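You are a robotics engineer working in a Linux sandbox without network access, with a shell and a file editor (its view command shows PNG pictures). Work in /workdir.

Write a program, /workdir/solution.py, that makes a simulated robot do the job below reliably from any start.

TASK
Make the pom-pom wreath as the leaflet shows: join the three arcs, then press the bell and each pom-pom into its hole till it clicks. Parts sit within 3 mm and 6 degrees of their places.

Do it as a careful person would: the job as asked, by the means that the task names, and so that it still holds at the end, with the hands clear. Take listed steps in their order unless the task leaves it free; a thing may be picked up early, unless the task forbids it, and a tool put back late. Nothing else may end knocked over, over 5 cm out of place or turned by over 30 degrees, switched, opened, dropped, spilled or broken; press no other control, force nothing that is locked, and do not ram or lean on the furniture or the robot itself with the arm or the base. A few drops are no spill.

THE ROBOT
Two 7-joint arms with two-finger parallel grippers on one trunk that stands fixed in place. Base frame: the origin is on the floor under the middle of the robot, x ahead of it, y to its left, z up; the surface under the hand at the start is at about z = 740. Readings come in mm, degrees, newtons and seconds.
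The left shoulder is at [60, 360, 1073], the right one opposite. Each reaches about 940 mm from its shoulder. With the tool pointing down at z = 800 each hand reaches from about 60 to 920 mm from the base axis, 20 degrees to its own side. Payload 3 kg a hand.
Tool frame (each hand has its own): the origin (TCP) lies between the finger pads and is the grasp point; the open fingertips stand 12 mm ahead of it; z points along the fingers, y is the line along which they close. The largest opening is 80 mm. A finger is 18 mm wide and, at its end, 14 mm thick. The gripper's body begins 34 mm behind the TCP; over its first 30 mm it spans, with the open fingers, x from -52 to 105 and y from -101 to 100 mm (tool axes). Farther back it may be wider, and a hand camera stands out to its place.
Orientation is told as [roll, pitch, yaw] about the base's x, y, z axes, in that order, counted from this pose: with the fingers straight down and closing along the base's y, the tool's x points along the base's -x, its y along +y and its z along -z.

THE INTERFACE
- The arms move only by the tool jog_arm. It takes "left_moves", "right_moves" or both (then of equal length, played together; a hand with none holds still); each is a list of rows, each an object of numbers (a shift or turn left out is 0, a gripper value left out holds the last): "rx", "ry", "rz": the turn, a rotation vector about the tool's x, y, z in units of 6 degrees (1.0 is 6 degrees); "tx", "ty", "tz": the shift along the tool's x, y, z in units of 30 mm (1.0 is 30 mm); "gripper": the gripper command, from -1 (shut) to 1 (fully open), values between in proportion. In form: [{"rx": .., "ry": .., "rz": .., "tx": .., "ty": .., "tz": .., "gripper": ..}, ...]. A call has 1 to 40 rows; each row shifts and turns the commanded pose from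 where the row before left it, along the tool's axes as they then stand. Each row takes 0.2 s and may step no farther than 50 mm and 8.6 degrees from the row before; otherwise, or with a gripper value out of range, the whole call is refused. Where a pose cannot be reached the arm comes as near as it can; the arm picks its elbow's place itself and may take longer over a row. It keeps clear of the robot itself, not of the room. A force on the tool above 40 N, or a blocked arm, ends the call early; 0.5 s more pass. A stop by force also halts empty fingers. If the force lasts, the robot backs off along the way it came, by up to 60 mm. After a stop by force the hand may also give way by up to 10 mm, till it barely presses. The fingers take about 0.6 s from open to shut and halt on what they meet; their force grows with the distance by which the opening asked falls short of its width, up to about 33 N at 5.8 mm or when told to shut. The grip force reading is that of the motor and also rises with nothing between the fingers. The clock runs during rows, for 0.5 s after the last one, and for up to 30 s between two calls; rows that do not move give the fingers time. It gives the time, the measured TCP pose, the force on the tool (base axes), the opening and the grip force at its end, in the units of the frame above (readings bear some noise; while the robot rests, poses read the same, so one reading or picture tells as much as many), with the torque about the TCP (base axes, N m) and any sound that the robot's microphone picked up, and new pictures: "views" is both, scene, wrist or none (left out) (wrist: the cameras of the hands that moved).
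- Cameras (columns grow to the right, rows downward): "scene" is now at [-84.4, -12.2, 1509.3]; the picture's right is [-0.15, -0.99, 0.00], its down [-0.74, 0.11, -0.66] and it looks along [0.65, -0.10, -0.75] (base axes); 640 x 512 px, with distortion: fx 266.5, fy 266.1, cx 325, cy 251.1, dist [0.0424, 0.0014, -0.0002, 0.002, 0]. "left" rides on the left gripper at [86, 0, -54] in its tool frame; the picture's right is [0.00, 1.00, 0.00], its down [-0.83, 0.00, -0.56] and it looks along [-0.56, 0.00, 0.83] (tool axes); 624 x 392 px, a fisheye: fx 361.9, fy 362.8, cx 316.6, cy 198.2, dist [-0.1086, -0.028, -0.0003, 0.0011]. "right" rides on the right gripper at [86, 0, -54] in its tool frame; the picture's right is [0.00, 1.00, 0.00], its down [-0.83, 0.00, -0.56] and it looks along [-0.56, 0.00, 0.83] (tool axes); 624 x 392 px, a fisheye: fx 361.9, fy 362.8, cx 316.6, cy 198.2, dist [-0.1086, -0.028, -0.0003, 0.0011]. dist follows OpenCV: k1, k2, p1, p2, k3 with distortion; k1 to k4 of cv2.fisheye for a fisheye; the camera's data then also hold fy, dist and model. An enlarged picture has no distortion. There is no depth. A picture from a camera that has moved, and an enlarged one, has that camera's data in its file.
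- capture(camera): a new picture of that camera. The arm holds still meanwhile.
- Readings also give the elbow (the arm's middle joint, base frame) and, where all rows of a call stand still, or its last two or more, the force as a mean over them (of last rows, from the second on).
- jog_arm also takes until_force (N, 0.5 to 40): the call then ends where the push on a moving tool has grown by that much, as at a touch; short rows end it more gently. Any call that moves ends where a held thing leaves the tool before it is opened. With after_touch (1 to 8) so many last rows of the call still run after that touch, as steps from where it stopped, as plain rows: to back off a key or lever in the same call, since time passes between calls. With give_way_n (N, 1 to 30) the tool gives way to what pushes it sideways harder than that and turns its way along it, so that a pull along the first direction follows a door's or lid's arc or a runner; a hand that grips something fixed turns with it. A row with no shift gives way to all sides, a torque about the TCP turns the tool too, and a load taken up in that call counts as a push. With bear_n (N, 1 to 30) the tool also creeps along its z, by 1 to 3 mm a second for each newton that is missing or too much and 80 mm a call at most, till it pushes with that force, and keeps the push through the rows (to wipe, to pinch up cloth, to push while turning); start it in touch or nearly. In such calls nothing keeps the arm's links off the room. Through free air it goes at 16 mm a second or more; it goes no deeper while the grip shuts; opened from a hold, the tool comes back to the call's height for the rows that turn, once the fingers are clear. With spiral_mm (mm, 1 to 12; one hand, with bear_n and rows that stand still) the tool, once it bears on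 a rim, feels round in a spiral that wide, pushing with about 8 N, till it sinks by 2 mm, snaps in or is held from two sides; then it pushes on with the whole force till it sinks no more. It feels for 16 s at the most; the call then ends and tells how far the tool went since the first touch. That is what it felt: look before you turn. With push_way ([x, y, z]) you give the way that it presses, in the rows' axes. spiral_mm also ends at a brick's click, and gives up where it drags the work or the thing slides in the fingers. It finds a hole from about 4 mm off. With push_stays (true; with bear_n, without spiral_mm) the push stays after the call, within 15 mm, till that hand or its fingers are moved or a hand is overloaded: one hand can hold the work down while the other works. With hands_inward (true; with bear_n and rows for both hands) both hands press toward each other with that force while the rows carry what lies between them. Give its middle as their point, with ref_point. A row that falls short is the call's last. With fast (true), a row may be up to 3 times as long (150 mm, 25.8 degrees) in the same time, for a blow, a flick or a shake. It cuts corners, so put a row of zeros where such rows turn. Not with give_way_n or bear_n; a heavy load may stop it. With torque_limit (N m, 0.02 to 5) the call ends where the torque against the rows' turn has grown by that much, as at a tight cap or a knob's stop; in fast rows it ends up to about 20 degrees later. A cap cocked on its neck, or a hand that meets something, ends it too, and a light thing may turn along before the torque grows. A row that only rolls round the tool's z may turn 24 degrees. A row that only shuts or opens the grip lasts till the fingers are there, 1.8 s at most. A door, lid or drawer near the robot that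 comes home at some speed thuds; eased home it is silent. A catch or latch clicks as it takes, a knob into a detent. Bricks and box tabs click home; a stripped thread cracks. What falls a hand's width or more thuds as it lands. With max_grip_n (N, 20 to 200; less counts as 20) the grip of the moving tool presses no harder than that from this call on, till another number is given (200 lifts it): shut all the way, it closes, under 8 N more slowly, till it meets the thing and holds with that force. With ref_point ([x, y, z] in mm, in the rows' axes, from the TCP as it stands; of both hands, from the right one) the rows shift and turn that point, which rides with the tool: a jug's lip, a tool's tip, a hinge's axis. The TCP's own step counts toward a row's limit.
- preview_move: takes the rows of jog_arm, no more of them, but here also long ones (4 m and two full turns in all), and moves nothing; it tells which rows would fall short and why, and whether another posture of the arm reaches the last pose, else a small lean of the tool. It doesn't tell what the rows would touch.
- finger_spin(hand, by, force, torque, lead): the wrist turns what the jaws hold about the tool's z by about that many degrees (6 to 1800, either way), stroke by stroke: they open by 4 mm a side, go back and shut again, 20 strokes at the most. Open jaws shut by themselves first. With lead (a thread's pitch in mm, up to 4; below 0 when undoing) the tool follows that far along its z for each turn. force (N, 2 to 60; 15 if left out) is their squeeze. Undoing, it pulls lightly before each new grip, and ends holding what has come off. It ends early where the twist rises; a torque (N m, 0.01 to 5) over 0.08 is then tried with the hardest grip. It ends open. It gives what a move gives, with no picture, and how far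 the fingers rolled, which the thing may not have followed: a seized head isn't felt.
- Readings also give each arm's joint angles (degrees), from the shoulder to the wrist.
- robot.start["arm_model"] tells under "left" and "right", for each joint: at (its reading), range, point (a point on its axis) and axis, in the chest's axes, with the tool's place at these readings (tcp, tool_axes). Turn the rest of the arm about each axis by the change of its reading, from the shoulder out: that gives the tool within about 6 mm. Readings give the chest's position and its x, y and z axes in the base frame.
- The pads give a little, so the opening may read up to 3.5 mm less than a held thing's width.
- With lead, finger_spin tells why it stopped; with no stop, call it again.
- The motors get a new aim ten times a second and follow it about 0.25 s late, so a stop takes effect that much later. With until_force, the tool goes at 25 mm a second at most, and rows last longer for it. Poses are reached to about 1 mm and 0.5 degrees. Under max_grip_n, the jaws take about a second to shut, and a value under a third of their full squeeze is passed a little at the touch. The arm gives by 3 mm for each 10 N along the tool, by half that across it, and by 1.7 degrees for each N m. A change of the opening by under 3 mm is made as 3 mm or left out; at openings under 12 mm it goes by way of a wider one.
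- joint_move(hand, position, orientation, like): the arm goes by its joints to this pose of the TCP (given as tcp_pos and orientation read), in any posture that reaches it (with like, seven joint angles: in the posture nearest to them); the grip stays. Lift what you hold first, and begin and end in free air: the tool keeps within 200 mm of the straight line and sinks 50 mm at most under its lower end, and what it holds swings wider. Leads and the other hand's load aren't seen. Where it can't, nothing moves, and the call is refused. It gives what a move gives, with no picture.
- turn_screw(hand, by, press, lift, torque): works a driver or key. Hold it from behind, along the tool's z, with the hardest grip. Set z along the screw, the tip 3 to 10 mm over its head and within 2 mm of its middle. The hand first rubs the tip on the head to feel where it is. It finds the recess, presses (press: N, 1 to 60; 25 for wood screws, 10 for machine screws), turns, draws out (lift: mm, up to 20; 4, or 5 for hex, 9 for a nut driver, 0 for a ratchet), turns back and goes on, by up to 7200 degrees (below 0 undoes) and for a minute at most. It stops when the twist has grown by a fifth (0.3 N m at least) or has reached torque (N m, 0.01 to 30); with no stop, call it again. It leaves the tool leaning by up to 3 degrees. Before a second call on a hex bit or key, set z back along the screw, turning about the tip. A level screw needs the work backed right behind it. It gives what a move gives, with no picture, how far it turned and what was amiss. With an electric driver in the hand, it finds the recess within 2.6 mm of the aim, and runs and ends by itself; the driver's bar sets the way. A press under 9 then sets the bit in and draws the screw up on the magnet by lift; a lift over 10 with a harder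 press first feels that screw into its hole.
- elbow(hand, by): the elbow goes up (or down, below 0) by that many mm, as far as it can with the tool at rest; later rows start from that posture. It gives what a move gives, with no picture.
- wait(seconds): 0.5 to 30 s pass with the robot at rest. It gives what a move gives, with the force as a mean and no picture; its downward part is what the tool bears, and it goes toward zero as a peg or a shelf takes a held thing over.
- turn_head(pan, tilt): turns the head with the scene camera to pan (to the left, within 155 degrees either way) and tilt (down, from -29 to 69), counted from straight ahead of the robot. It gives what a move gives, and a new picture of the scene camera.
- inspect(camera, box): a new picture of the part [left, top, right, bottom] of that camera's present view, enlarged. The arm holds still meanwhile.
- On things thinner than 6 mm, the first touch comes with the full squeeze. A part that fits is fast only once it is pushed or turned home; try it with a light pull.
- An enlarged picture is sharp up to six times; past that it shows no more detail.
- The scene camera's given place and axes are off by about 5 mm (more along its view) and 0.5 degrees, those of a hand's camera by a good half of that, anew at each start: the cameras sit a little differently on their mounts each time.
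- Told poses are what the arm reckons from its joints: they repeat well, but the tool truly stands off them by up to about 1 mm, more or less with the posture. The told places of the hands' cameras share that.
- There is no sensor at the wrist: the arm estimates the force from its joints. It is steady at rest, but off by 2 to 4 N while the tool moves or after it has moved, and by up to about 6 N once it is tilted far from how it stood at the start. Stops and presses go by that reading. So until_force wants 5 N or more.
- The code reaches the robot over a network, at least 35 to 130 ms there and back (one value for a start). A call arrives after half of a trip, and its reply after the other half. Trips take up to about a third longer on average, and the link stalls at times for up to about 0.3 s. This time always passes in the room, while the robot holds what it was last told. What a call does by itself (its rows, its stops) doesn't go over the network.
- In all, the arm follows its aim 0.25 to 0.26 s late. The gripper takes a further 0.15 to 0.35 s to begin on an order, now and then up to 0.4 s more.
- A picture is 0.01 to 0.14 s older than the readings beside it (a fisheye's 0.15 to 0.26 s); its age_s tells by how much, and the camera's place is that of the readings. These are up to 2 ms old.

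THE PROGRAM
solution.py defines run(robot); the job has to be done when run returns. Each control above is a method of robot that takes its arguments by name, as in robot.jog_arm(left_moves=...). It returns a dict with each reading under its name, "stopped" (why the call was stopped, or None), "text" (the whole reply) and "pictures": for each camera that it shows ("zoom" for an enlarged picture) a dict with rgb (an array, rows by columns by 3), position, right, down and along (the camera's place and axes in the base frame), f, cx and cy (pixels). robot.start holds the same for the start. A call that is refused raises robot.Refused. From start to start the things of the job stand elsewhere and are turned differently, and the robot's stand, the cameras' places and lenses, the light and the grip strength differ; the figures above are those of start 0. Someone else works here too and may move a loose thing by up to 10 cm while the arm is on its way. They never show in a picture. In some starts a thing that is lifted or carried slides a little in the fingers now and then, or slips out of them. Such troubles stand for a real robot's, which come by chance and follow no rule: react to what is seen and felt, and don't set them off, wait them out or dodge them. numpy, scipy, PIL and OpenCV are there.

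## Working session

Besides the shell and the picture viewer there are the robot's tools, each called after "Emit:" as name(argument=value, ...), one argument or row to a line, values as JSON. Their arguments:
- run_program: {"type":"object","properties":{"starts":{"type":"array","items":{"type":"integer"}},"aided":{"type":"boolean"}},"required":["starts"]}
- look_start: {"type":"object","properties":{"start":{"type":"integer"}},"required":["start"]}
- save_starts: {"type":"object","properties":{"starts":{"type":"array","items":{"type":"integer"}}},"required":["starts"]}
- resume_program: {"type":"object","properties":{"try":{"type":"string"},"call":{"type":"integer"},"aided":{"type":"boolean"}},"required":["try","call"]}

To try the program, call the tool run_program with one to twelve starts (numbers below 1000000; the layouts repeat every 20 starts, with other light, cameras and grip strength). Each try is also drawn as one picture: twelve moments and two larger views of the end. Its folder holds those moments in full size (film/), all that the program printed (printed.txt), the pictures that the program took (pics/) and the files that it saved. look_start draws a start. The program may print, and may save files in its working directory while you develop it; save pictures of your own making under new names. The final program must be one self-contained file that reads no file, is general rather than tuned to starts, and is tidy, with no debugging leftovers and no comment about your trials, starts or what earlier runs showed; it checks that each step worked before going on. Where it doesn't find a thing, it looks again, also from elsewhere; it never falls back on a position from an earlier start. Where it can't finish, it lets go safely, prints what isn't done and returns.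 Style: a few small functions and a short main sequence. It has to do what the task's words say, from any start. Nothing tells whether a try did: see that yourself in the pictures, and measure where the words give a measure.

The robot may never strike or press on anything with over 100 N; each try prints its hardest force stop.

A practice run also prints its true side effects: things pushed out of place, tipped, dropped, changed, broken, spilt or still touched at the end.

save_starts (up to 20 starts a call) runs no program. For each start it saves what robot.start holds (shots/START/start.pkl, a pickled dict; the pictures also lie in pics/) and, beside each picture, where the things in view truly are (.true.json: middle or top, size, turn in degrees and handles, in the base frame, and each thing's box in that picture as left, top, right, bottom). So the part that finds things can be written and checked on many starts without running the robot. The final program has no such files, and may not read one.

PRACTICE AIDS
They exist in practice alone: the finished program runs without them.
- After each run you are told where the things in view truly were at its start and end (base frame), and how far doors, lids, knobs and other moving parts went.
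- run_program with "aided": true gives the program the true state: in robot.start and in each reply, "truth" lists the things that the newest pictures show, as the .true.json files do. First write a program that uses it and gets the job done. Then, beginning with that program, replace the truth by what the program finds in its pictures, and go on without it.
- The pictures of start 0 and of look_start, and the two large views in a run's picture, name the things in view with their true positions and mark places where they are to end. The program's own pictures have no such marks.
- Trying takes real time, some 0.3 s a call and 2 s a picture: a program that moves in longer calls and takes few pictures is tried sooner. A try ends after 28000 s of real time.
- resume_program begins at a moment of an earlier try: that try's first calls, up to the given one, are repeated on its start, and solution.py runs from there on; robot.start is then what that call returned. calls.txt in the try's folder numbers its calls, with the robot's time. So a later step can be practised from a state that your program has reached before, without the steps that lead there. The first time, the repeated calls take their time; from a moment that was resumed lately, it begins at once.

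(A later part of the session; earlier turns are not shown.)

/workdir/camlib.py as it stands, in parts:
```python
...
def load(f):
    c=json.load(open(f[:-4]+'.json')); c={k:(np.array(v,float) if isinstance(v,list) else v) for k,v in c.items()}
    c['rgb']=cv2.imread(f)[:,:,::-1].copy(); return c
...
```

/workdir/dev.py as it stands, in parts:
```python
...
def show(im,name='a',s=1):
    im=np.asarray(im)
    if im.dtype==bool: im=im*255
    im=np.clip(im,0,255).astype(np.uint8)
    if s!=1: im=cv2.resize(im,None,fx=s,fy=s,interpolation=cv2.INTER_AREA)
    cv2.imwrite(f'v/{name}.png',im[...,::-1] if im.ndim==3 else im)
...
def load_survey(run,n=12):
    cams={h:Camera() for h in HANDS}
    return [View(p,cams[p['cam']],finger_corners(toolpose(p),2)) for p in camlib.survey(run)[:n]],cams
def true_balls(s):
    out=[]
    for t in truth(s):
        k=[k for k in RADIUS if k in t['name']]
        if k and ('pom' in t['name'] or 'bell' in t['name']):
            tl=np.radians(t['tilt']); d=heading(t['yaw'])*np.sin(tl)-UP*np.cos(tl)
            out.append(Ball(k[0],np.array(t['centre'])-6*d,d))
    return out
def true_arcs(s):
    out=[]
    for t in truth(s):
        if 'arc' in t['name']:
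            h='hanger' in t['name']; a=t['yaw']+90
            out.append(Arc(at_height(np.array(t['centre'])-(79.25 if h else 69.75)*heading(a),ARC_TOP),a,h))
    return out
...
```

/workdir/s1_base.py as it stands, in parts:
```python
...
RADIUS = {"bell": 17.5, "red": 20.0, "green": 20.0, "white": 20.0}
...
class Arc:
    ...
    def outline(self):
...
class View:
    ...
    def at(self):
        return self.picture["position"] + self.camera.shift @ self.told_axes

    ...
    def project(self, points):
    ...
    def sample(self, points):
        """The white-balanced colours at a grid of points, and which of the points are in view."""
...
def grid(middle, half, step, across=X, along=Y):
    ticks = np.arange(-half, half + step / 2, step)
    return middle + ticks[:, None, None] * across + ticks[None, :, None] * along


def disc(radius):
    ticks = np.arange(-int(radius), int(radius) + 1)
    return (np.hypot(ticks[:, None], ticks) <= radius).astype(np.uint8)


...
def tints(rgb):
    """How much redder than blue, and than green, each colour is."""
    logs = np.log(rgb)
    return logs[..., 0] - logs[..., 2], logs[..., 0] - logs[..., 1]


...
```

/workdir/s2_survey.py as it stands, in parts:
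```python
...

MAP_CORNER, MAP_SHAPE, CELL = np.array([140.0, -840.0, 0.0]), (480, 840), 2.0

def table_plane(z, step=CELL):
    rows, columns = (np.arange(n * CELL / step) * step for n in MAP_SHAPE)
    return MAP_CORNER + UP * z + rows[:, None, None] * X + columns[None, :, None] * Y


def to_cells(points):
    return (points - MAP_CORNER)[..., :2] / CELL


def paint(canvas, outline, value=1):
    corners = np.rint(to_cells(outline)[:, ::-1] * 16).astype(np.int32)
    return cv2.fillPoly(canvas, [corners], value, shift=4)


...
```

View /workdir/v/a.png

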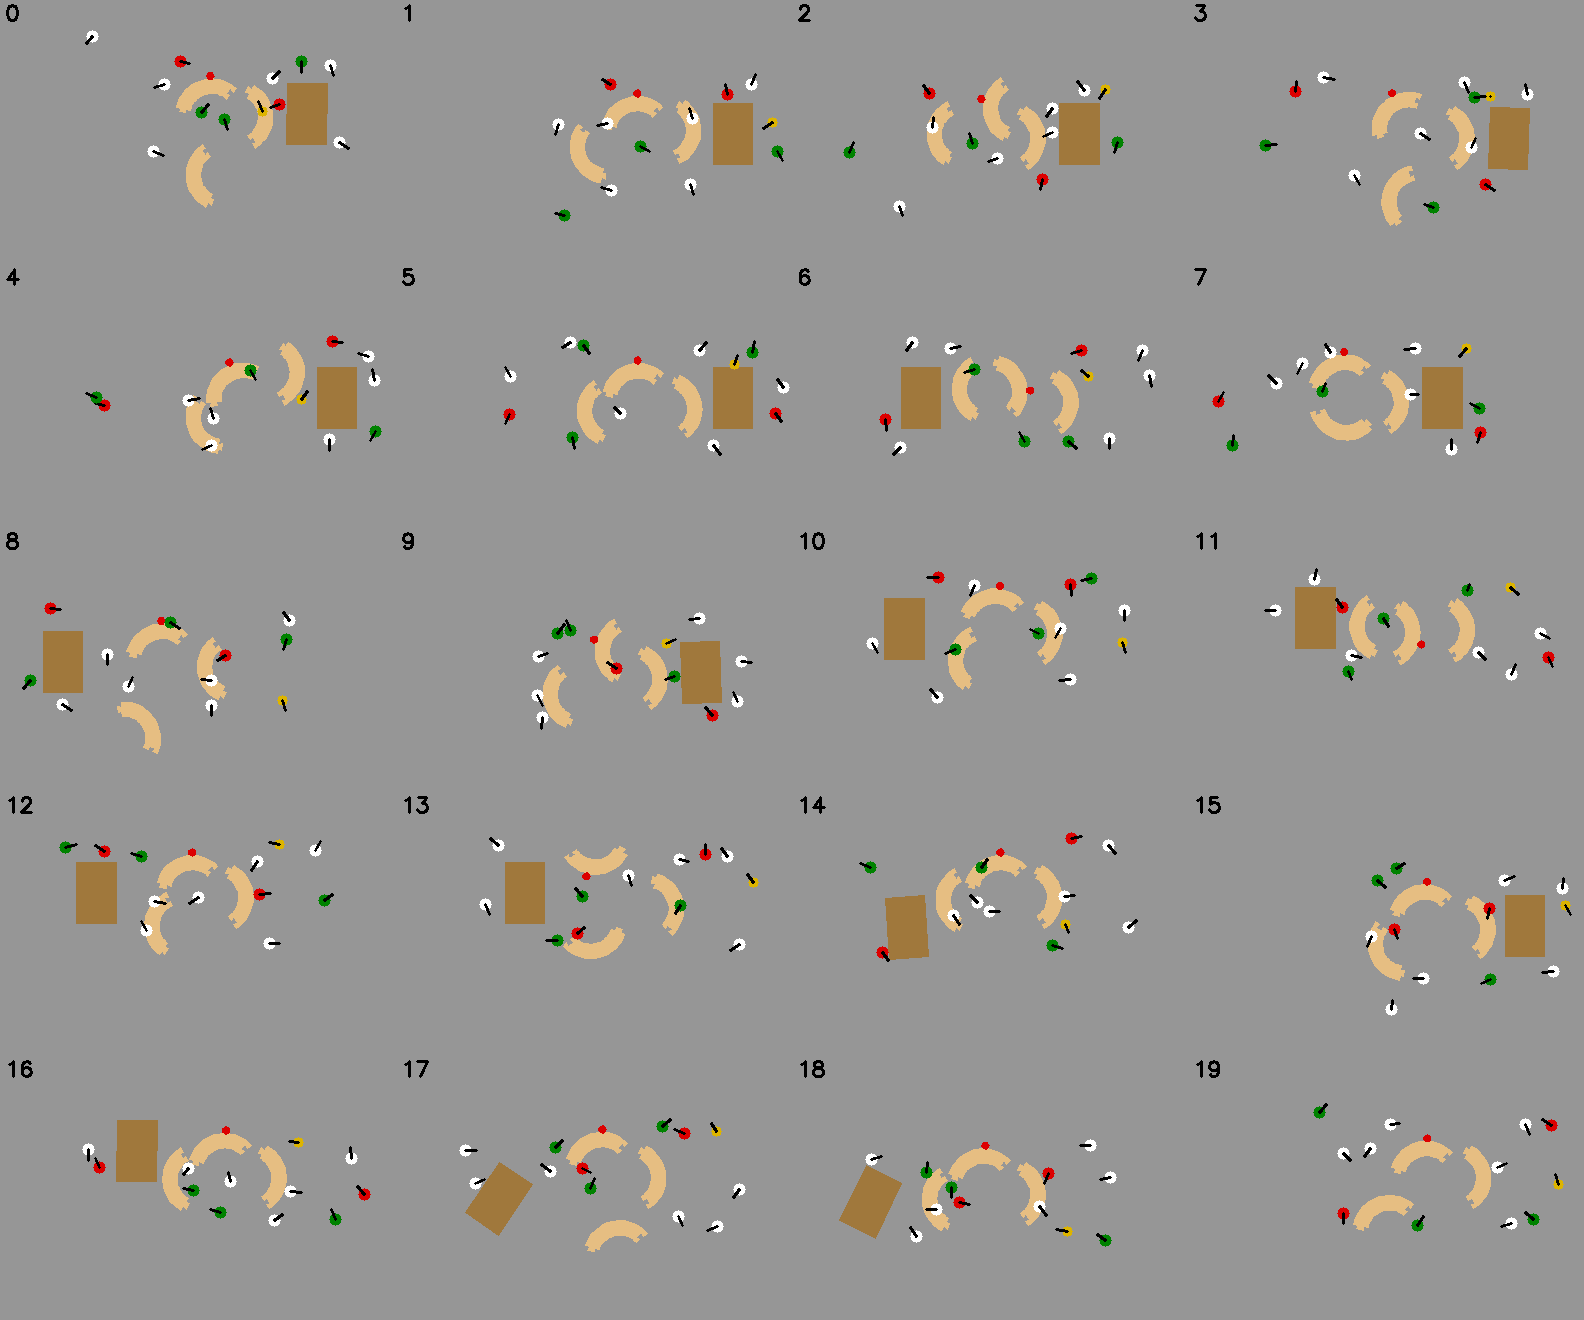

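```bash
cd /workdir && cat >> dev.py <<'E'
def calibrated(s):
    V,cams=load_survey(f'010_start{s}')
    for h,(a,b,c) in pickle.load(open(f'v/cal{s}.pkl','rb')).items(): cams[h].shift,cams[h].twist,cams[h].grey=a,b,c
    return V
E
cat > t6.py <<'E'
from dev import *
exec(open('s2_survey.py').read())
rows=[]
for s in range(20,30):
    V=calibrated(s); row=[]
    for b in [b for b in true_balls(s) if b.kind=='white']:
        P=grid(b.at,40,1.0); S=[(np.linalg.norm(v.at-b.at),i,v.sample(P)) for i,v in enumerate(V)]
        S=sorted([x for x in S if x[2][1][20:60,20:60].all()],key=lambda x:x[0])
        row+= [S[0][2][0][::-1,::-1],S[min(2,len(S)-1)][2][0][::-1,::-1]] if S else [np.zeros((81,81,3))]*2
    rows.append(np.hstack(row))
show(np.vstack(rows),s=1.5)
E
python3 t6.py
```

```text
(no output)
```

View /workdir/v/a.png

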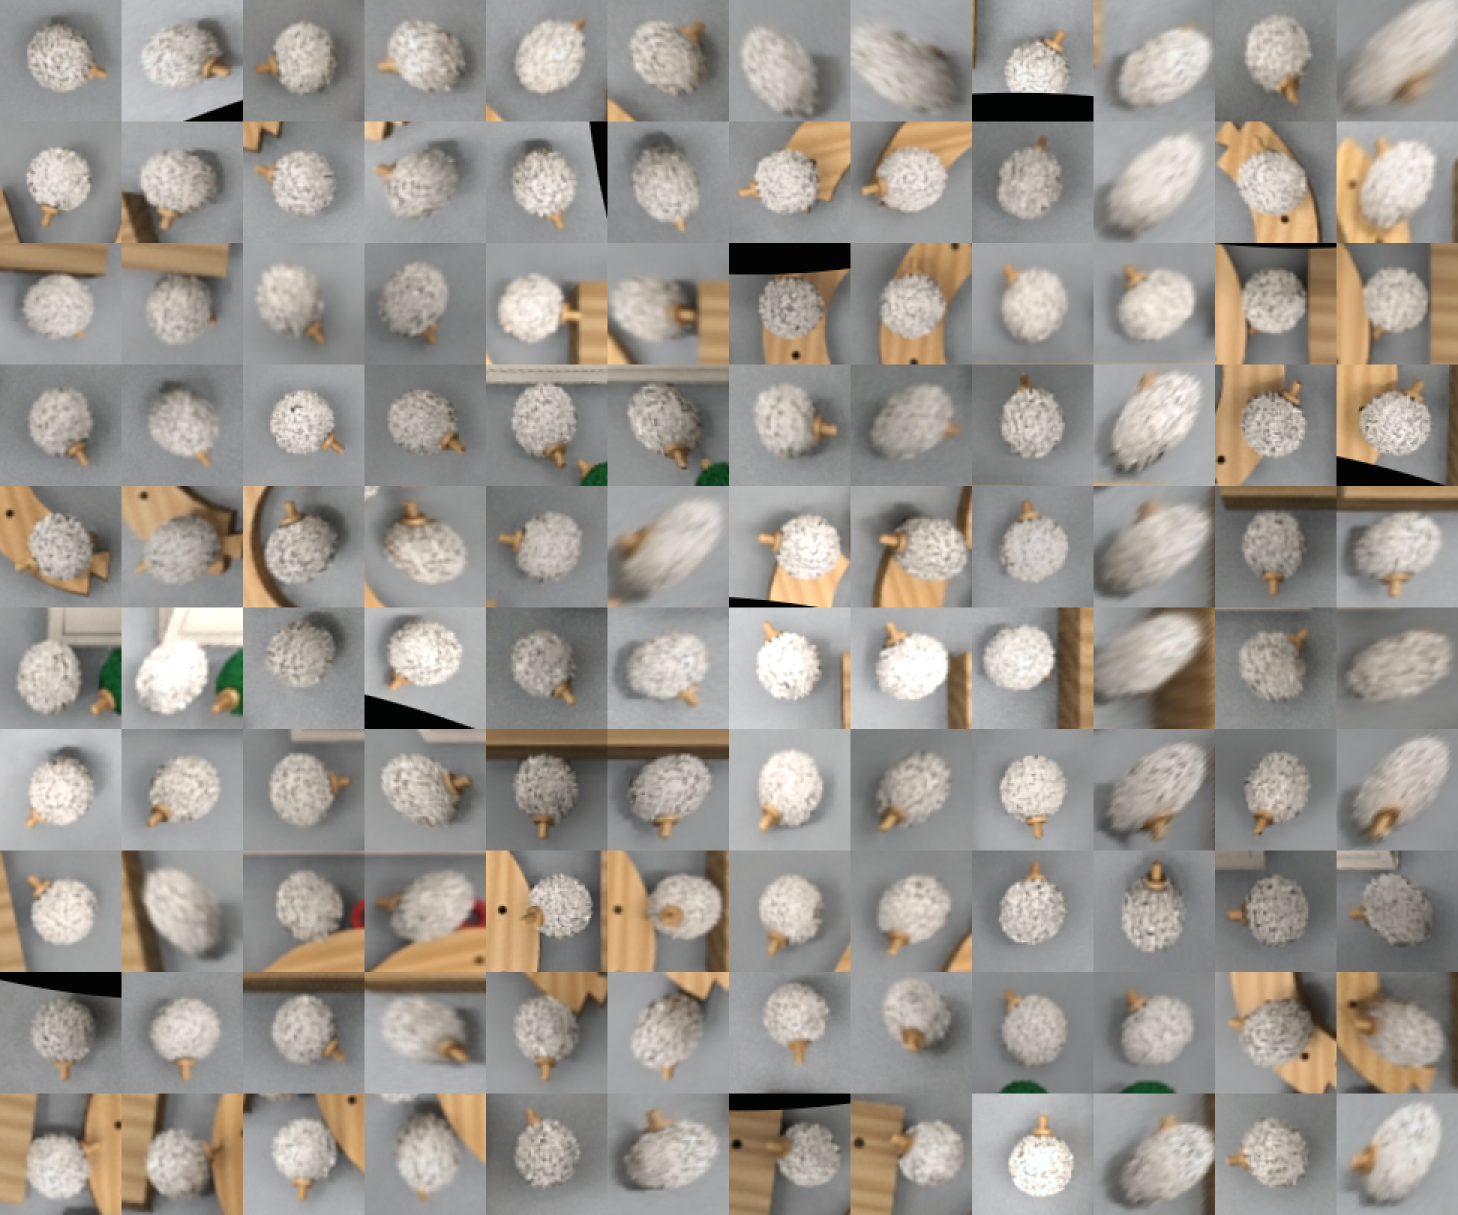

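```bash
cd /workdir && cat > t7.py <<'E'
from dev import *
exec(open('s2_survey.py').read())
def roughness(rgb):
    logs=np.log(rgb.mean(-1).astype(np.float32)+10)
    fine=cv2.GaussianBlur(logs,(0,0),0.8)-cv2.GaussianBlur(logs,(0,0),2.0)
    return cv2.medianBlur(np.clip(cv2.GaussianBlur(abs(fine),(0,0),1.5)*4000,0,255).astype(np.uint8),7)/4000
out=[]
for s in map(int,sys.argv[1:]):
    V=calibrated(s); P=table_plane(760,1.0)[40:900,140:1540]
    acc=[];W=[]
    t=time.time()
    for v in V:
        rgb,seen=v.sample(P); r=roughness(rgb); w=seen*((v.at[2]-760)/np.linalg.norm(P-v.at,axis=-1))**4
        warm,red=tints(cv2.GaussianBlur(rgb,(0,0),1.5))
        L=rgb.mean(-1)/np.median(rgb[seen].mean(-1))
        acc.append(cv2.resize(np.dstack([r,warm,L]).astype(np.float32),None,fx=.5,fy=.5,interpolation=cv2.INTER_AREA)); W.append(w[::2,::2])
    acc=np.array(acc);W=np.array(W)[...,None]
    m=(acc*W).sum(0)/(W.sum(0)+1e-6)
    print(time.time()-t)
    out.append(np.hstack([m[::-1,::-1,0]*10000,128+m[::-1,::-1,1]*800]))
show(np.vstack(out))
E
python3 t7.py 20 25 28
```

```text
2.8531484603881836
2.709890604019165
2.696021318435669
```

View /workdir/v/a.png

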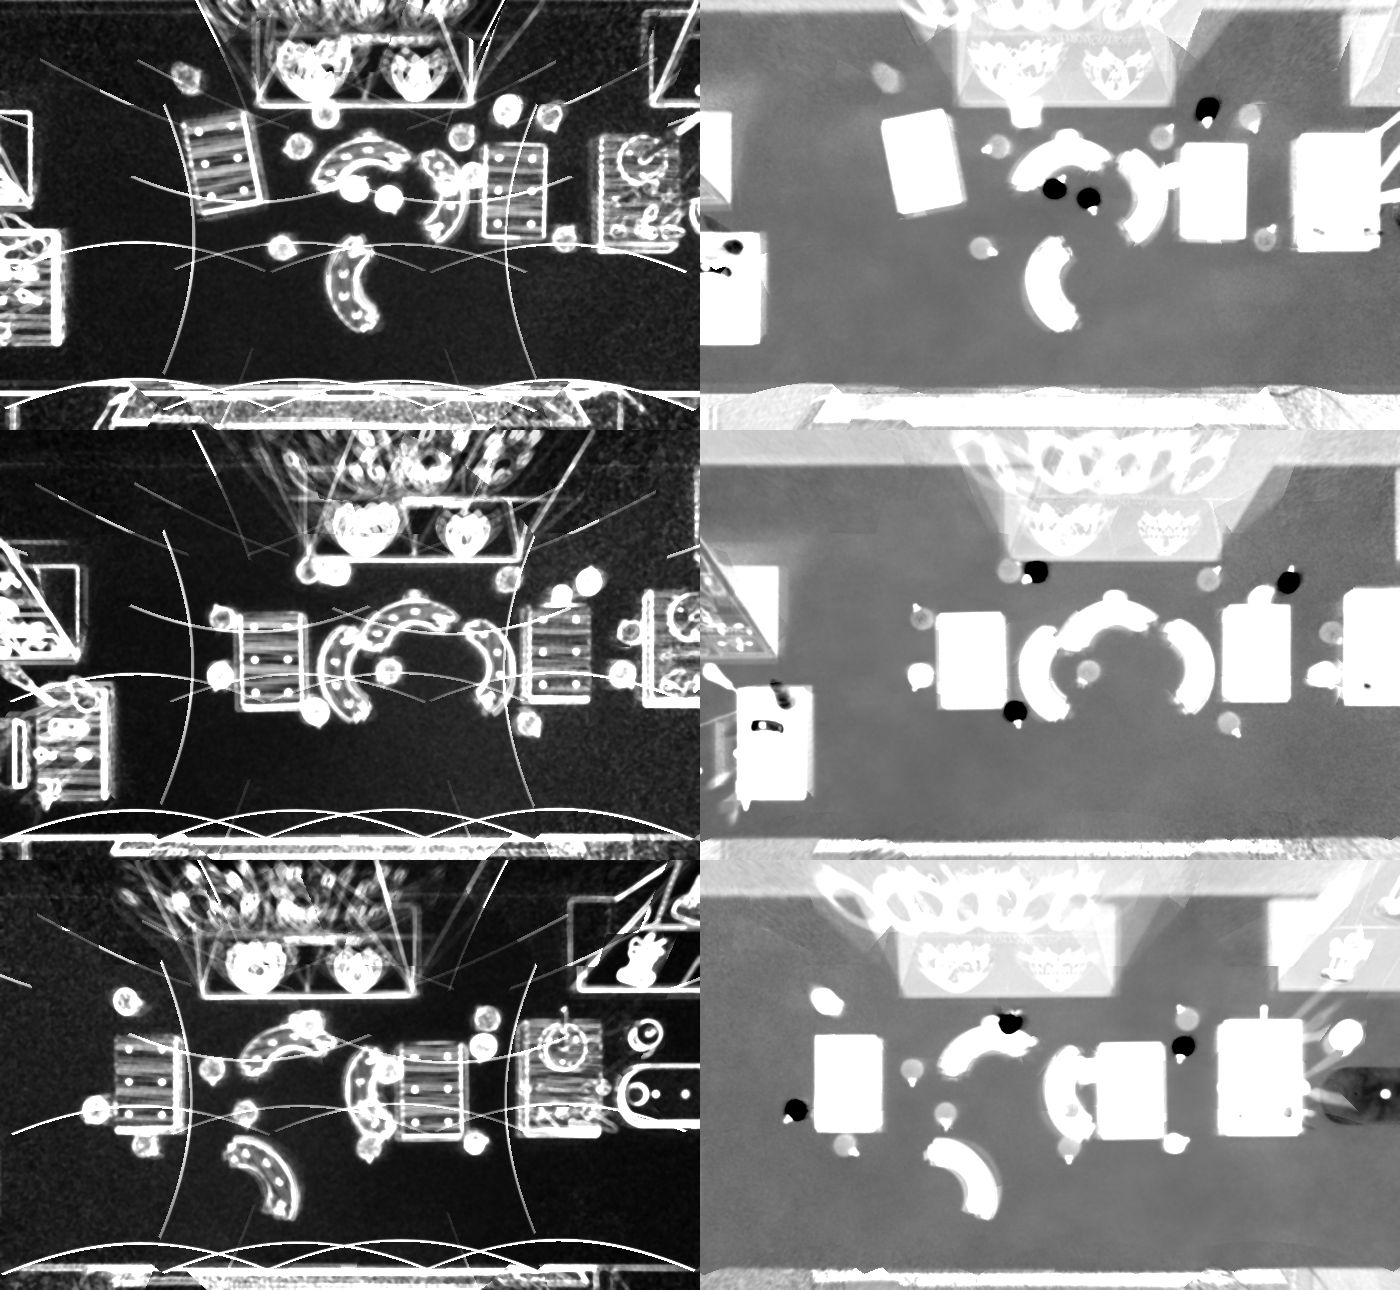

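```bash
cd /workdir && cat > t8.py <<'E'
from dev import *
exec(open('s2_survey.py').read())
for s,x0 in ((25,785),(20,835),(28,775)):
    V=calibrated(s); best=[]
    def plane(x,th,n=140):
        u=np.array([np.sin(np.radians(th)),0,np.cos(np.radians(th))])
        return np.array([x,0,740.])+np.arange(n)[:,None,None]*1.5*u+np.arange(-200,200)[None,:,None]*1.5*Y
    for x in range(x0-24,x0+25,4):
        for th in range(0,40,3):
            P=plane(x,th,80); S=[v.sample(P) for v in V]
            G=[np.log(r[...,2]) for r,m in S]; G=np.array([cv2.GaussianBlur(g,(0,0),1)-cv2.GaussianBlur(g,(0,0),5) for g in G]); M=np.array([cv2.erode(m.astype(np.uint8),np.ones((21,21))) for r,m in S])
            s1=(G*M).sum(0); s2=(G*G*M).sum(0); n=M.sum(0)
            best.append((((s1**2-s2).sum()/((n-1)*s2).sum()),x,th))
    best.sort(reverse=True); print(s,best[:4])
    _,x,th=best[0]
    sc=camlib.load(f'shots/{s%20}/pics/000_scene.png'); P=plane(x,th,260)
    uv=camlib.project(sc,P).astype(np.float32)
    show(cv2.remap(sc['rgb'],uv,None,cv2.INTER_LINEAR)[::-1,::-1],f'l{s}')
cv2.imwrite('v/a.png',np.hstack([cv2.imread(f'v/l{s}.png') for s in (25,20,28)]))
E
python3 t8.py
```

```text
25 [(np.float64(0.8233250939559084), 785, 30), (np.float64(0.8165406414800922), 789, 27), (np.float64(0.7972493196655682), 781, 33), (np.float64(0.767371968582196), 789, 24)]
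20 [(np.float64(0.7319444320141487), 839, 27), (np.float64(0.7040535530524098), 835, 30), (np.float64(0.6801222435409515), 839, 30), (np.float64(0.6800603228635539), 835, 33)]
28 [(np.float64(0.9212094820654924), 775, 27), (np.float64(0.9164478501318304), 771, 30), (np.float64(0.860689696107312), 771, 33), (np.float64(0.8597867205531453), 767, 36)]
```

View /workdir/v/a.png

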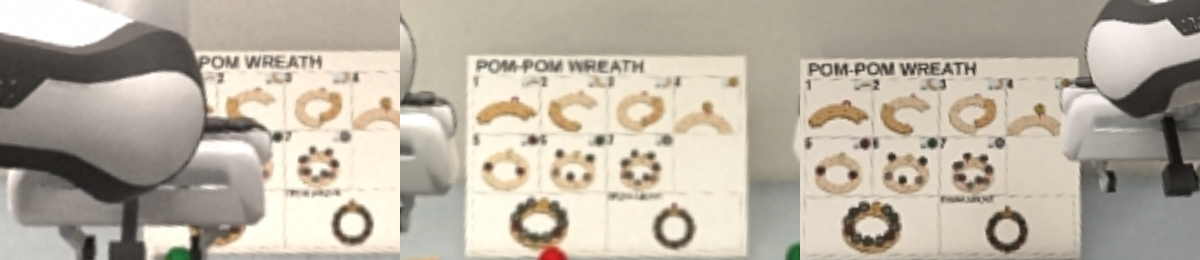

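```bash
cd /workdir && python3 - <<'E'
s=open('s2_survey.py').read()
s=s.replace("np.array([140.0, -840.0, 0.0]), (480, 840), 2.0","np.array([160.0, -780.0, 0.0]), (450, 780), 2.0")
s+='''

def roughness(rgb, scale=1.0):
    """How much fine texture there is round each pixel; a lone edge counts for little."""
    logs = np.log(rgb.mean(-1) + 10)
    fine = cv2.GaussianBlur(logs, (0, 0), 0.8 * scale) - cv2.GaussianBlur(logs, (0, 0), 2 * scale)
    spread = cv2.GaussianBlur(abs(fine), (0, 0), 1.5 * scale)
    return cv2.medianBlur(np.clip(spread * 4000, 0, 255).astype(np.uint8), 7) / np.float32(4000)


def fuse(views, z):
    """The views' mean on a level plane: colours as multiples of the table's, and roughness."""
    plane = table_plane(z, CELL / 2)
    total, weights = np.zeros(MAP_SHAPE + (4,)), np.zeros(MAP_SHAPE + (1,))
    for view in views:
        rgb, seen = view.sample(plane)
        layers = np.dstack([np.log(rgb / np.median(rgb[seen, 1])), roughness(rgb)])
        nearness = (view.at[2] - z) / np.linalg.norm(plane[::2, ::2] - view.at, axis=-1)
        weight = (cv2.erode(seen[::2, ::2].astype(np.uint8), disc(4)) * nearness ** 4)[..., None]
        total += weight * cv2.GaussianBlur(layers, (0, 0), 0.8)[::2, ::2]
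        weights += weight
    mean = total / (weights + 1e-9)
    table = np.median(mean[weights[..., 0] > 0.5, :3], axis=0)
    return np.exp(mean[..., :3] - table), mean[..., 3], weights[..., 0] > 0.01
'''
open('s2_survey.py','w').write(s)
E
cat > t9.py <<'E'
from dev import *
exec(open('s2_survey.py').read())
for s in range(20,30):
    V=calibrated(s); t=time.time(); F=fuse(V,762),fuse(V,748); pickle.dump(F,open(f'v/fuse{s}.pkl','wb')); 
    rgb,rough,seen=F[0]; w,r=tints(rgb); L=np.log(rgb[...,1])
    for k in RADIUS:
        o=[]
        for b in true_balls(s):
            if b.kind==k:
                i,j=np.rint(to_cells(b.at)).astype(int); d=disc(6)>0; g=lambda a:a[i-6:i+7,j-6:j+7][d]
                o.append([np.percentile(g(a),q) for a in (w,r,L,rough) for q in (15,85)])
        o=np.array(o); print(s,k,'warm %.2f %.2f red %.2f %.2f L %.2f %.2f rough %.3f %.3f'%tuple(np.where(np.arange(8)%2,o.max(0),o.min(0))))
    m=(rgb*0)[...,0].astype(np.uint8)
    for a in true_arcs(s): paint(m,a.outline())
    m=cv2.erode(m,disc(3))>0
    print('   wood',np.percentile(w[m],[20,50,80]).round(2),np.percentile(r[m],[20,50,80]).round(2),'table rough',np.percentile(rough[40:100,200:500],[50,95]).round(4),'warm',np.percentile(w[40:100,200:500],[2,98]).round(3),round(time.time()-t,1))
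E
python3 t9.py
```

```text
20 bell warm 1.22 1.73 red 0.23 0.34 L -0.42 -0.16 rough 0.035 0.046
20 red warm 1.77 1.91 red 1.92 2.06 L -2.07 -1.79 rough 0.017 0.034
20 green warm -0.56 -0.44 red -1.30 -1.16 L -0.79 -0.59 rough 0.024 0.044
20 white warm 0.03 0.09 red 0.01 0.04 L 0.02 0.35 rough 0.012 0.032
   wood [0.53 0.59 0.65] [0.2  0.22 0.24] table rough [0.0033 0.0421] warm [-0.045  0.248] 5.4
21 bell warm 0.95 1.80 red 0.18 0.32 L -0.60 0.05 rough 0.041 0.063
21 red warm 1.52 1.90 red 1.51 2.12 L -2.31 -1.81 rough 0.021 0.047
21 green warm -0.67 -0.12 red -1.39 -0.56 L -0.82 -0.55 rough 0.023 0.061
21 white warm 0.03 0.08 red 0.02 0.04 L 0.13 0.31 rough 0.015 0.027
   wood [0.46 0.53 0.59] [0.18 0.21 0.23] table rough [0.0024 0.0036] warm [-0.071 -0.047] 5.1
22 bell warm 1.00 1.60 red 0.19 0.30 L -0.48 -0.04 rough 0.032 0.059
22 red warm 1.71 1.79 red 1.91 2.00 L -2.01 -1.82 rough 0.016 0.025
22 green warm -0.64 -0.56 red -1.35 -1.23 L -0.79 -0.55 rough 0.020 0.037
22 white warm 0.04 0.13 red 0.02 0.06 L 0.01 0.30 rough 0.012 0.027
   wood [0.49 0.53 0.57] [0.19 0.21 0.22] table rough [0.0014 0.0019] warm [-0.062 -0.046] 5.0
23 bell warm 0.82 1.91 red 0.17 0.33 L -0.75 -0.07 rough 0.038 0.063
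23 red warm 1.74 1.90 red 1.92 2.10 L -2.13 -1.80 rough 0.019 0.041
23 green warm -0.65 -0.29 red -1.36 -0.83 L -0.83 -0.52 rough 0.031 0.062
23 white warm 0.04 0.06 red 0.02 0.03 L 0.14 0.32 rough 0.015 0.033
   wood [0.5  0.56 0.59] [0.19 0.21 0.23] table rough [0.0029 0.0079] warm [-0.067  0.248] 4.9
24 bell warm 1.04 1.75 red 0.21 0.33 L -0.56 -0.14 rough 0.028 0.063
24 red warm 1.74 1.94 red 1.91 2.16 L -2.30 -1.83 rough 0.015 0.042
24 green warm -0.66 0.02 red -1.37 -0.59 L -0.82 -0.52 rough 0.028 0.057
24 white warm 0.01 0.25 red 0.01 0.10 L 0.02 0.38 rough 0.013 0.036
   wood [0.45 0.53 0.58] [0.17 0.2  0.22] table rough [0.0022 0.0031] warm [-0.05  -0.034] 4.5
25 bell warm 0.59 1.62 red 0.18 0.34 L -0.73 -0.06 rough 0.041 0.063
25 red warm 1.68 1.82 red 1.88 2.02 L -1.99 -1.78 rough 0.022 0.036
25 green warm -0.63 -0.43 red -1.34 -1.10 L -0.80 -0.55 rough 0.026 0.048
25 white warm -0.02 0.06 red -0.01 0.03 L 0.02 0.41 rough 0.010 0.047
   wood [0.49 0.53 0.58] [0.18 0.2  0.22] table rough [0.0031 0.0045] warm [-0.061 -0.036] 4.6
26 bell warm 1.04 1.69 red 0.23 0.34 L -0.73 -0.13 rough 0.051 0.063
26 red warm 1.71 1.87 red 1.93 2.09 L -2.14 -1.90 rough 0.021 0.036
26 green warm -0.67 -0.57 red -1.39 -1.23 L -0.83 -0.66 rough 0.030 0.047
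26 white warm 0.04 0.07 red 0.02 0.03 L 0.01 0.40 rough 0.015 0.032
   wood [0.49 0.53 0.57] [0.19 0.21 0.22] table rough [0.0014 0.0018] warm [-0.062 -0.049] 4.6
27 bell warm 1.03 1.77 red 0.20 0.31 L -0.45 0.08 rough 0.036 0.062
27 red warm 1.68 1.89 red 1.89 2.13 L -2.13 -1.73 rough 0.023 0.037
27 green warm -0.70 -0.50 red -1.41 -1.14 L -0.75 -0.58 rough 0.022 0.055
27 white warm 0.05 0.31 red 0.02 0.13 L 0.01 0.34 rough 0.015 0.039
   wood [0.53 0.58 0.62] [0.21 0.22 0.24] table rough [0.0019 0.0027] warm [-0.058 -0.039] 4.7
28 bell warm 0.86 1.72 red 0.18 0.32 L -0.55 -0.20 rough 0.026 0.060
28 red warm 1.76 1.94 red 1.93 2.12 L -2.16 -1.92 rough 0.016 0.026
28 green warm -0.62 -0.51 red -1.33 -1.20 L -0.82 -0.54 rough 0.018 0.043
28 white warm 0.05 0.25 red 0.02 0.11 L -0.04 0.33 rough 0.015 0.032
   wood [0.5  0.56 0.61] [0.19 0.21 0.23] table rough [0.0021 0.004 ] warm [-0.056  0.161] 4.7
29 bell warm 0.62 1.59 red 0.12 0.30 L -0.47 -0.13 rough 0.033 0.061
29 red warm 1.73 1.89 red 1.86 2.10 L -2.20 -1.88 rough 0.024 0.038
29 green warm -0.58 -0.08 red -1.27 -0.65 L -0.81 -0.62 rough 0.021 0.062
29 white warm -0.04 0.49 red -0.02 0.20 L -0.21 0.36 rough 0.013 0.043
   wood [0.49 0.54 0.59] [0.18 0.2  0.23] table rough [0.0022 0.0028] warm [-0.061 -0.039] 4.4
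```

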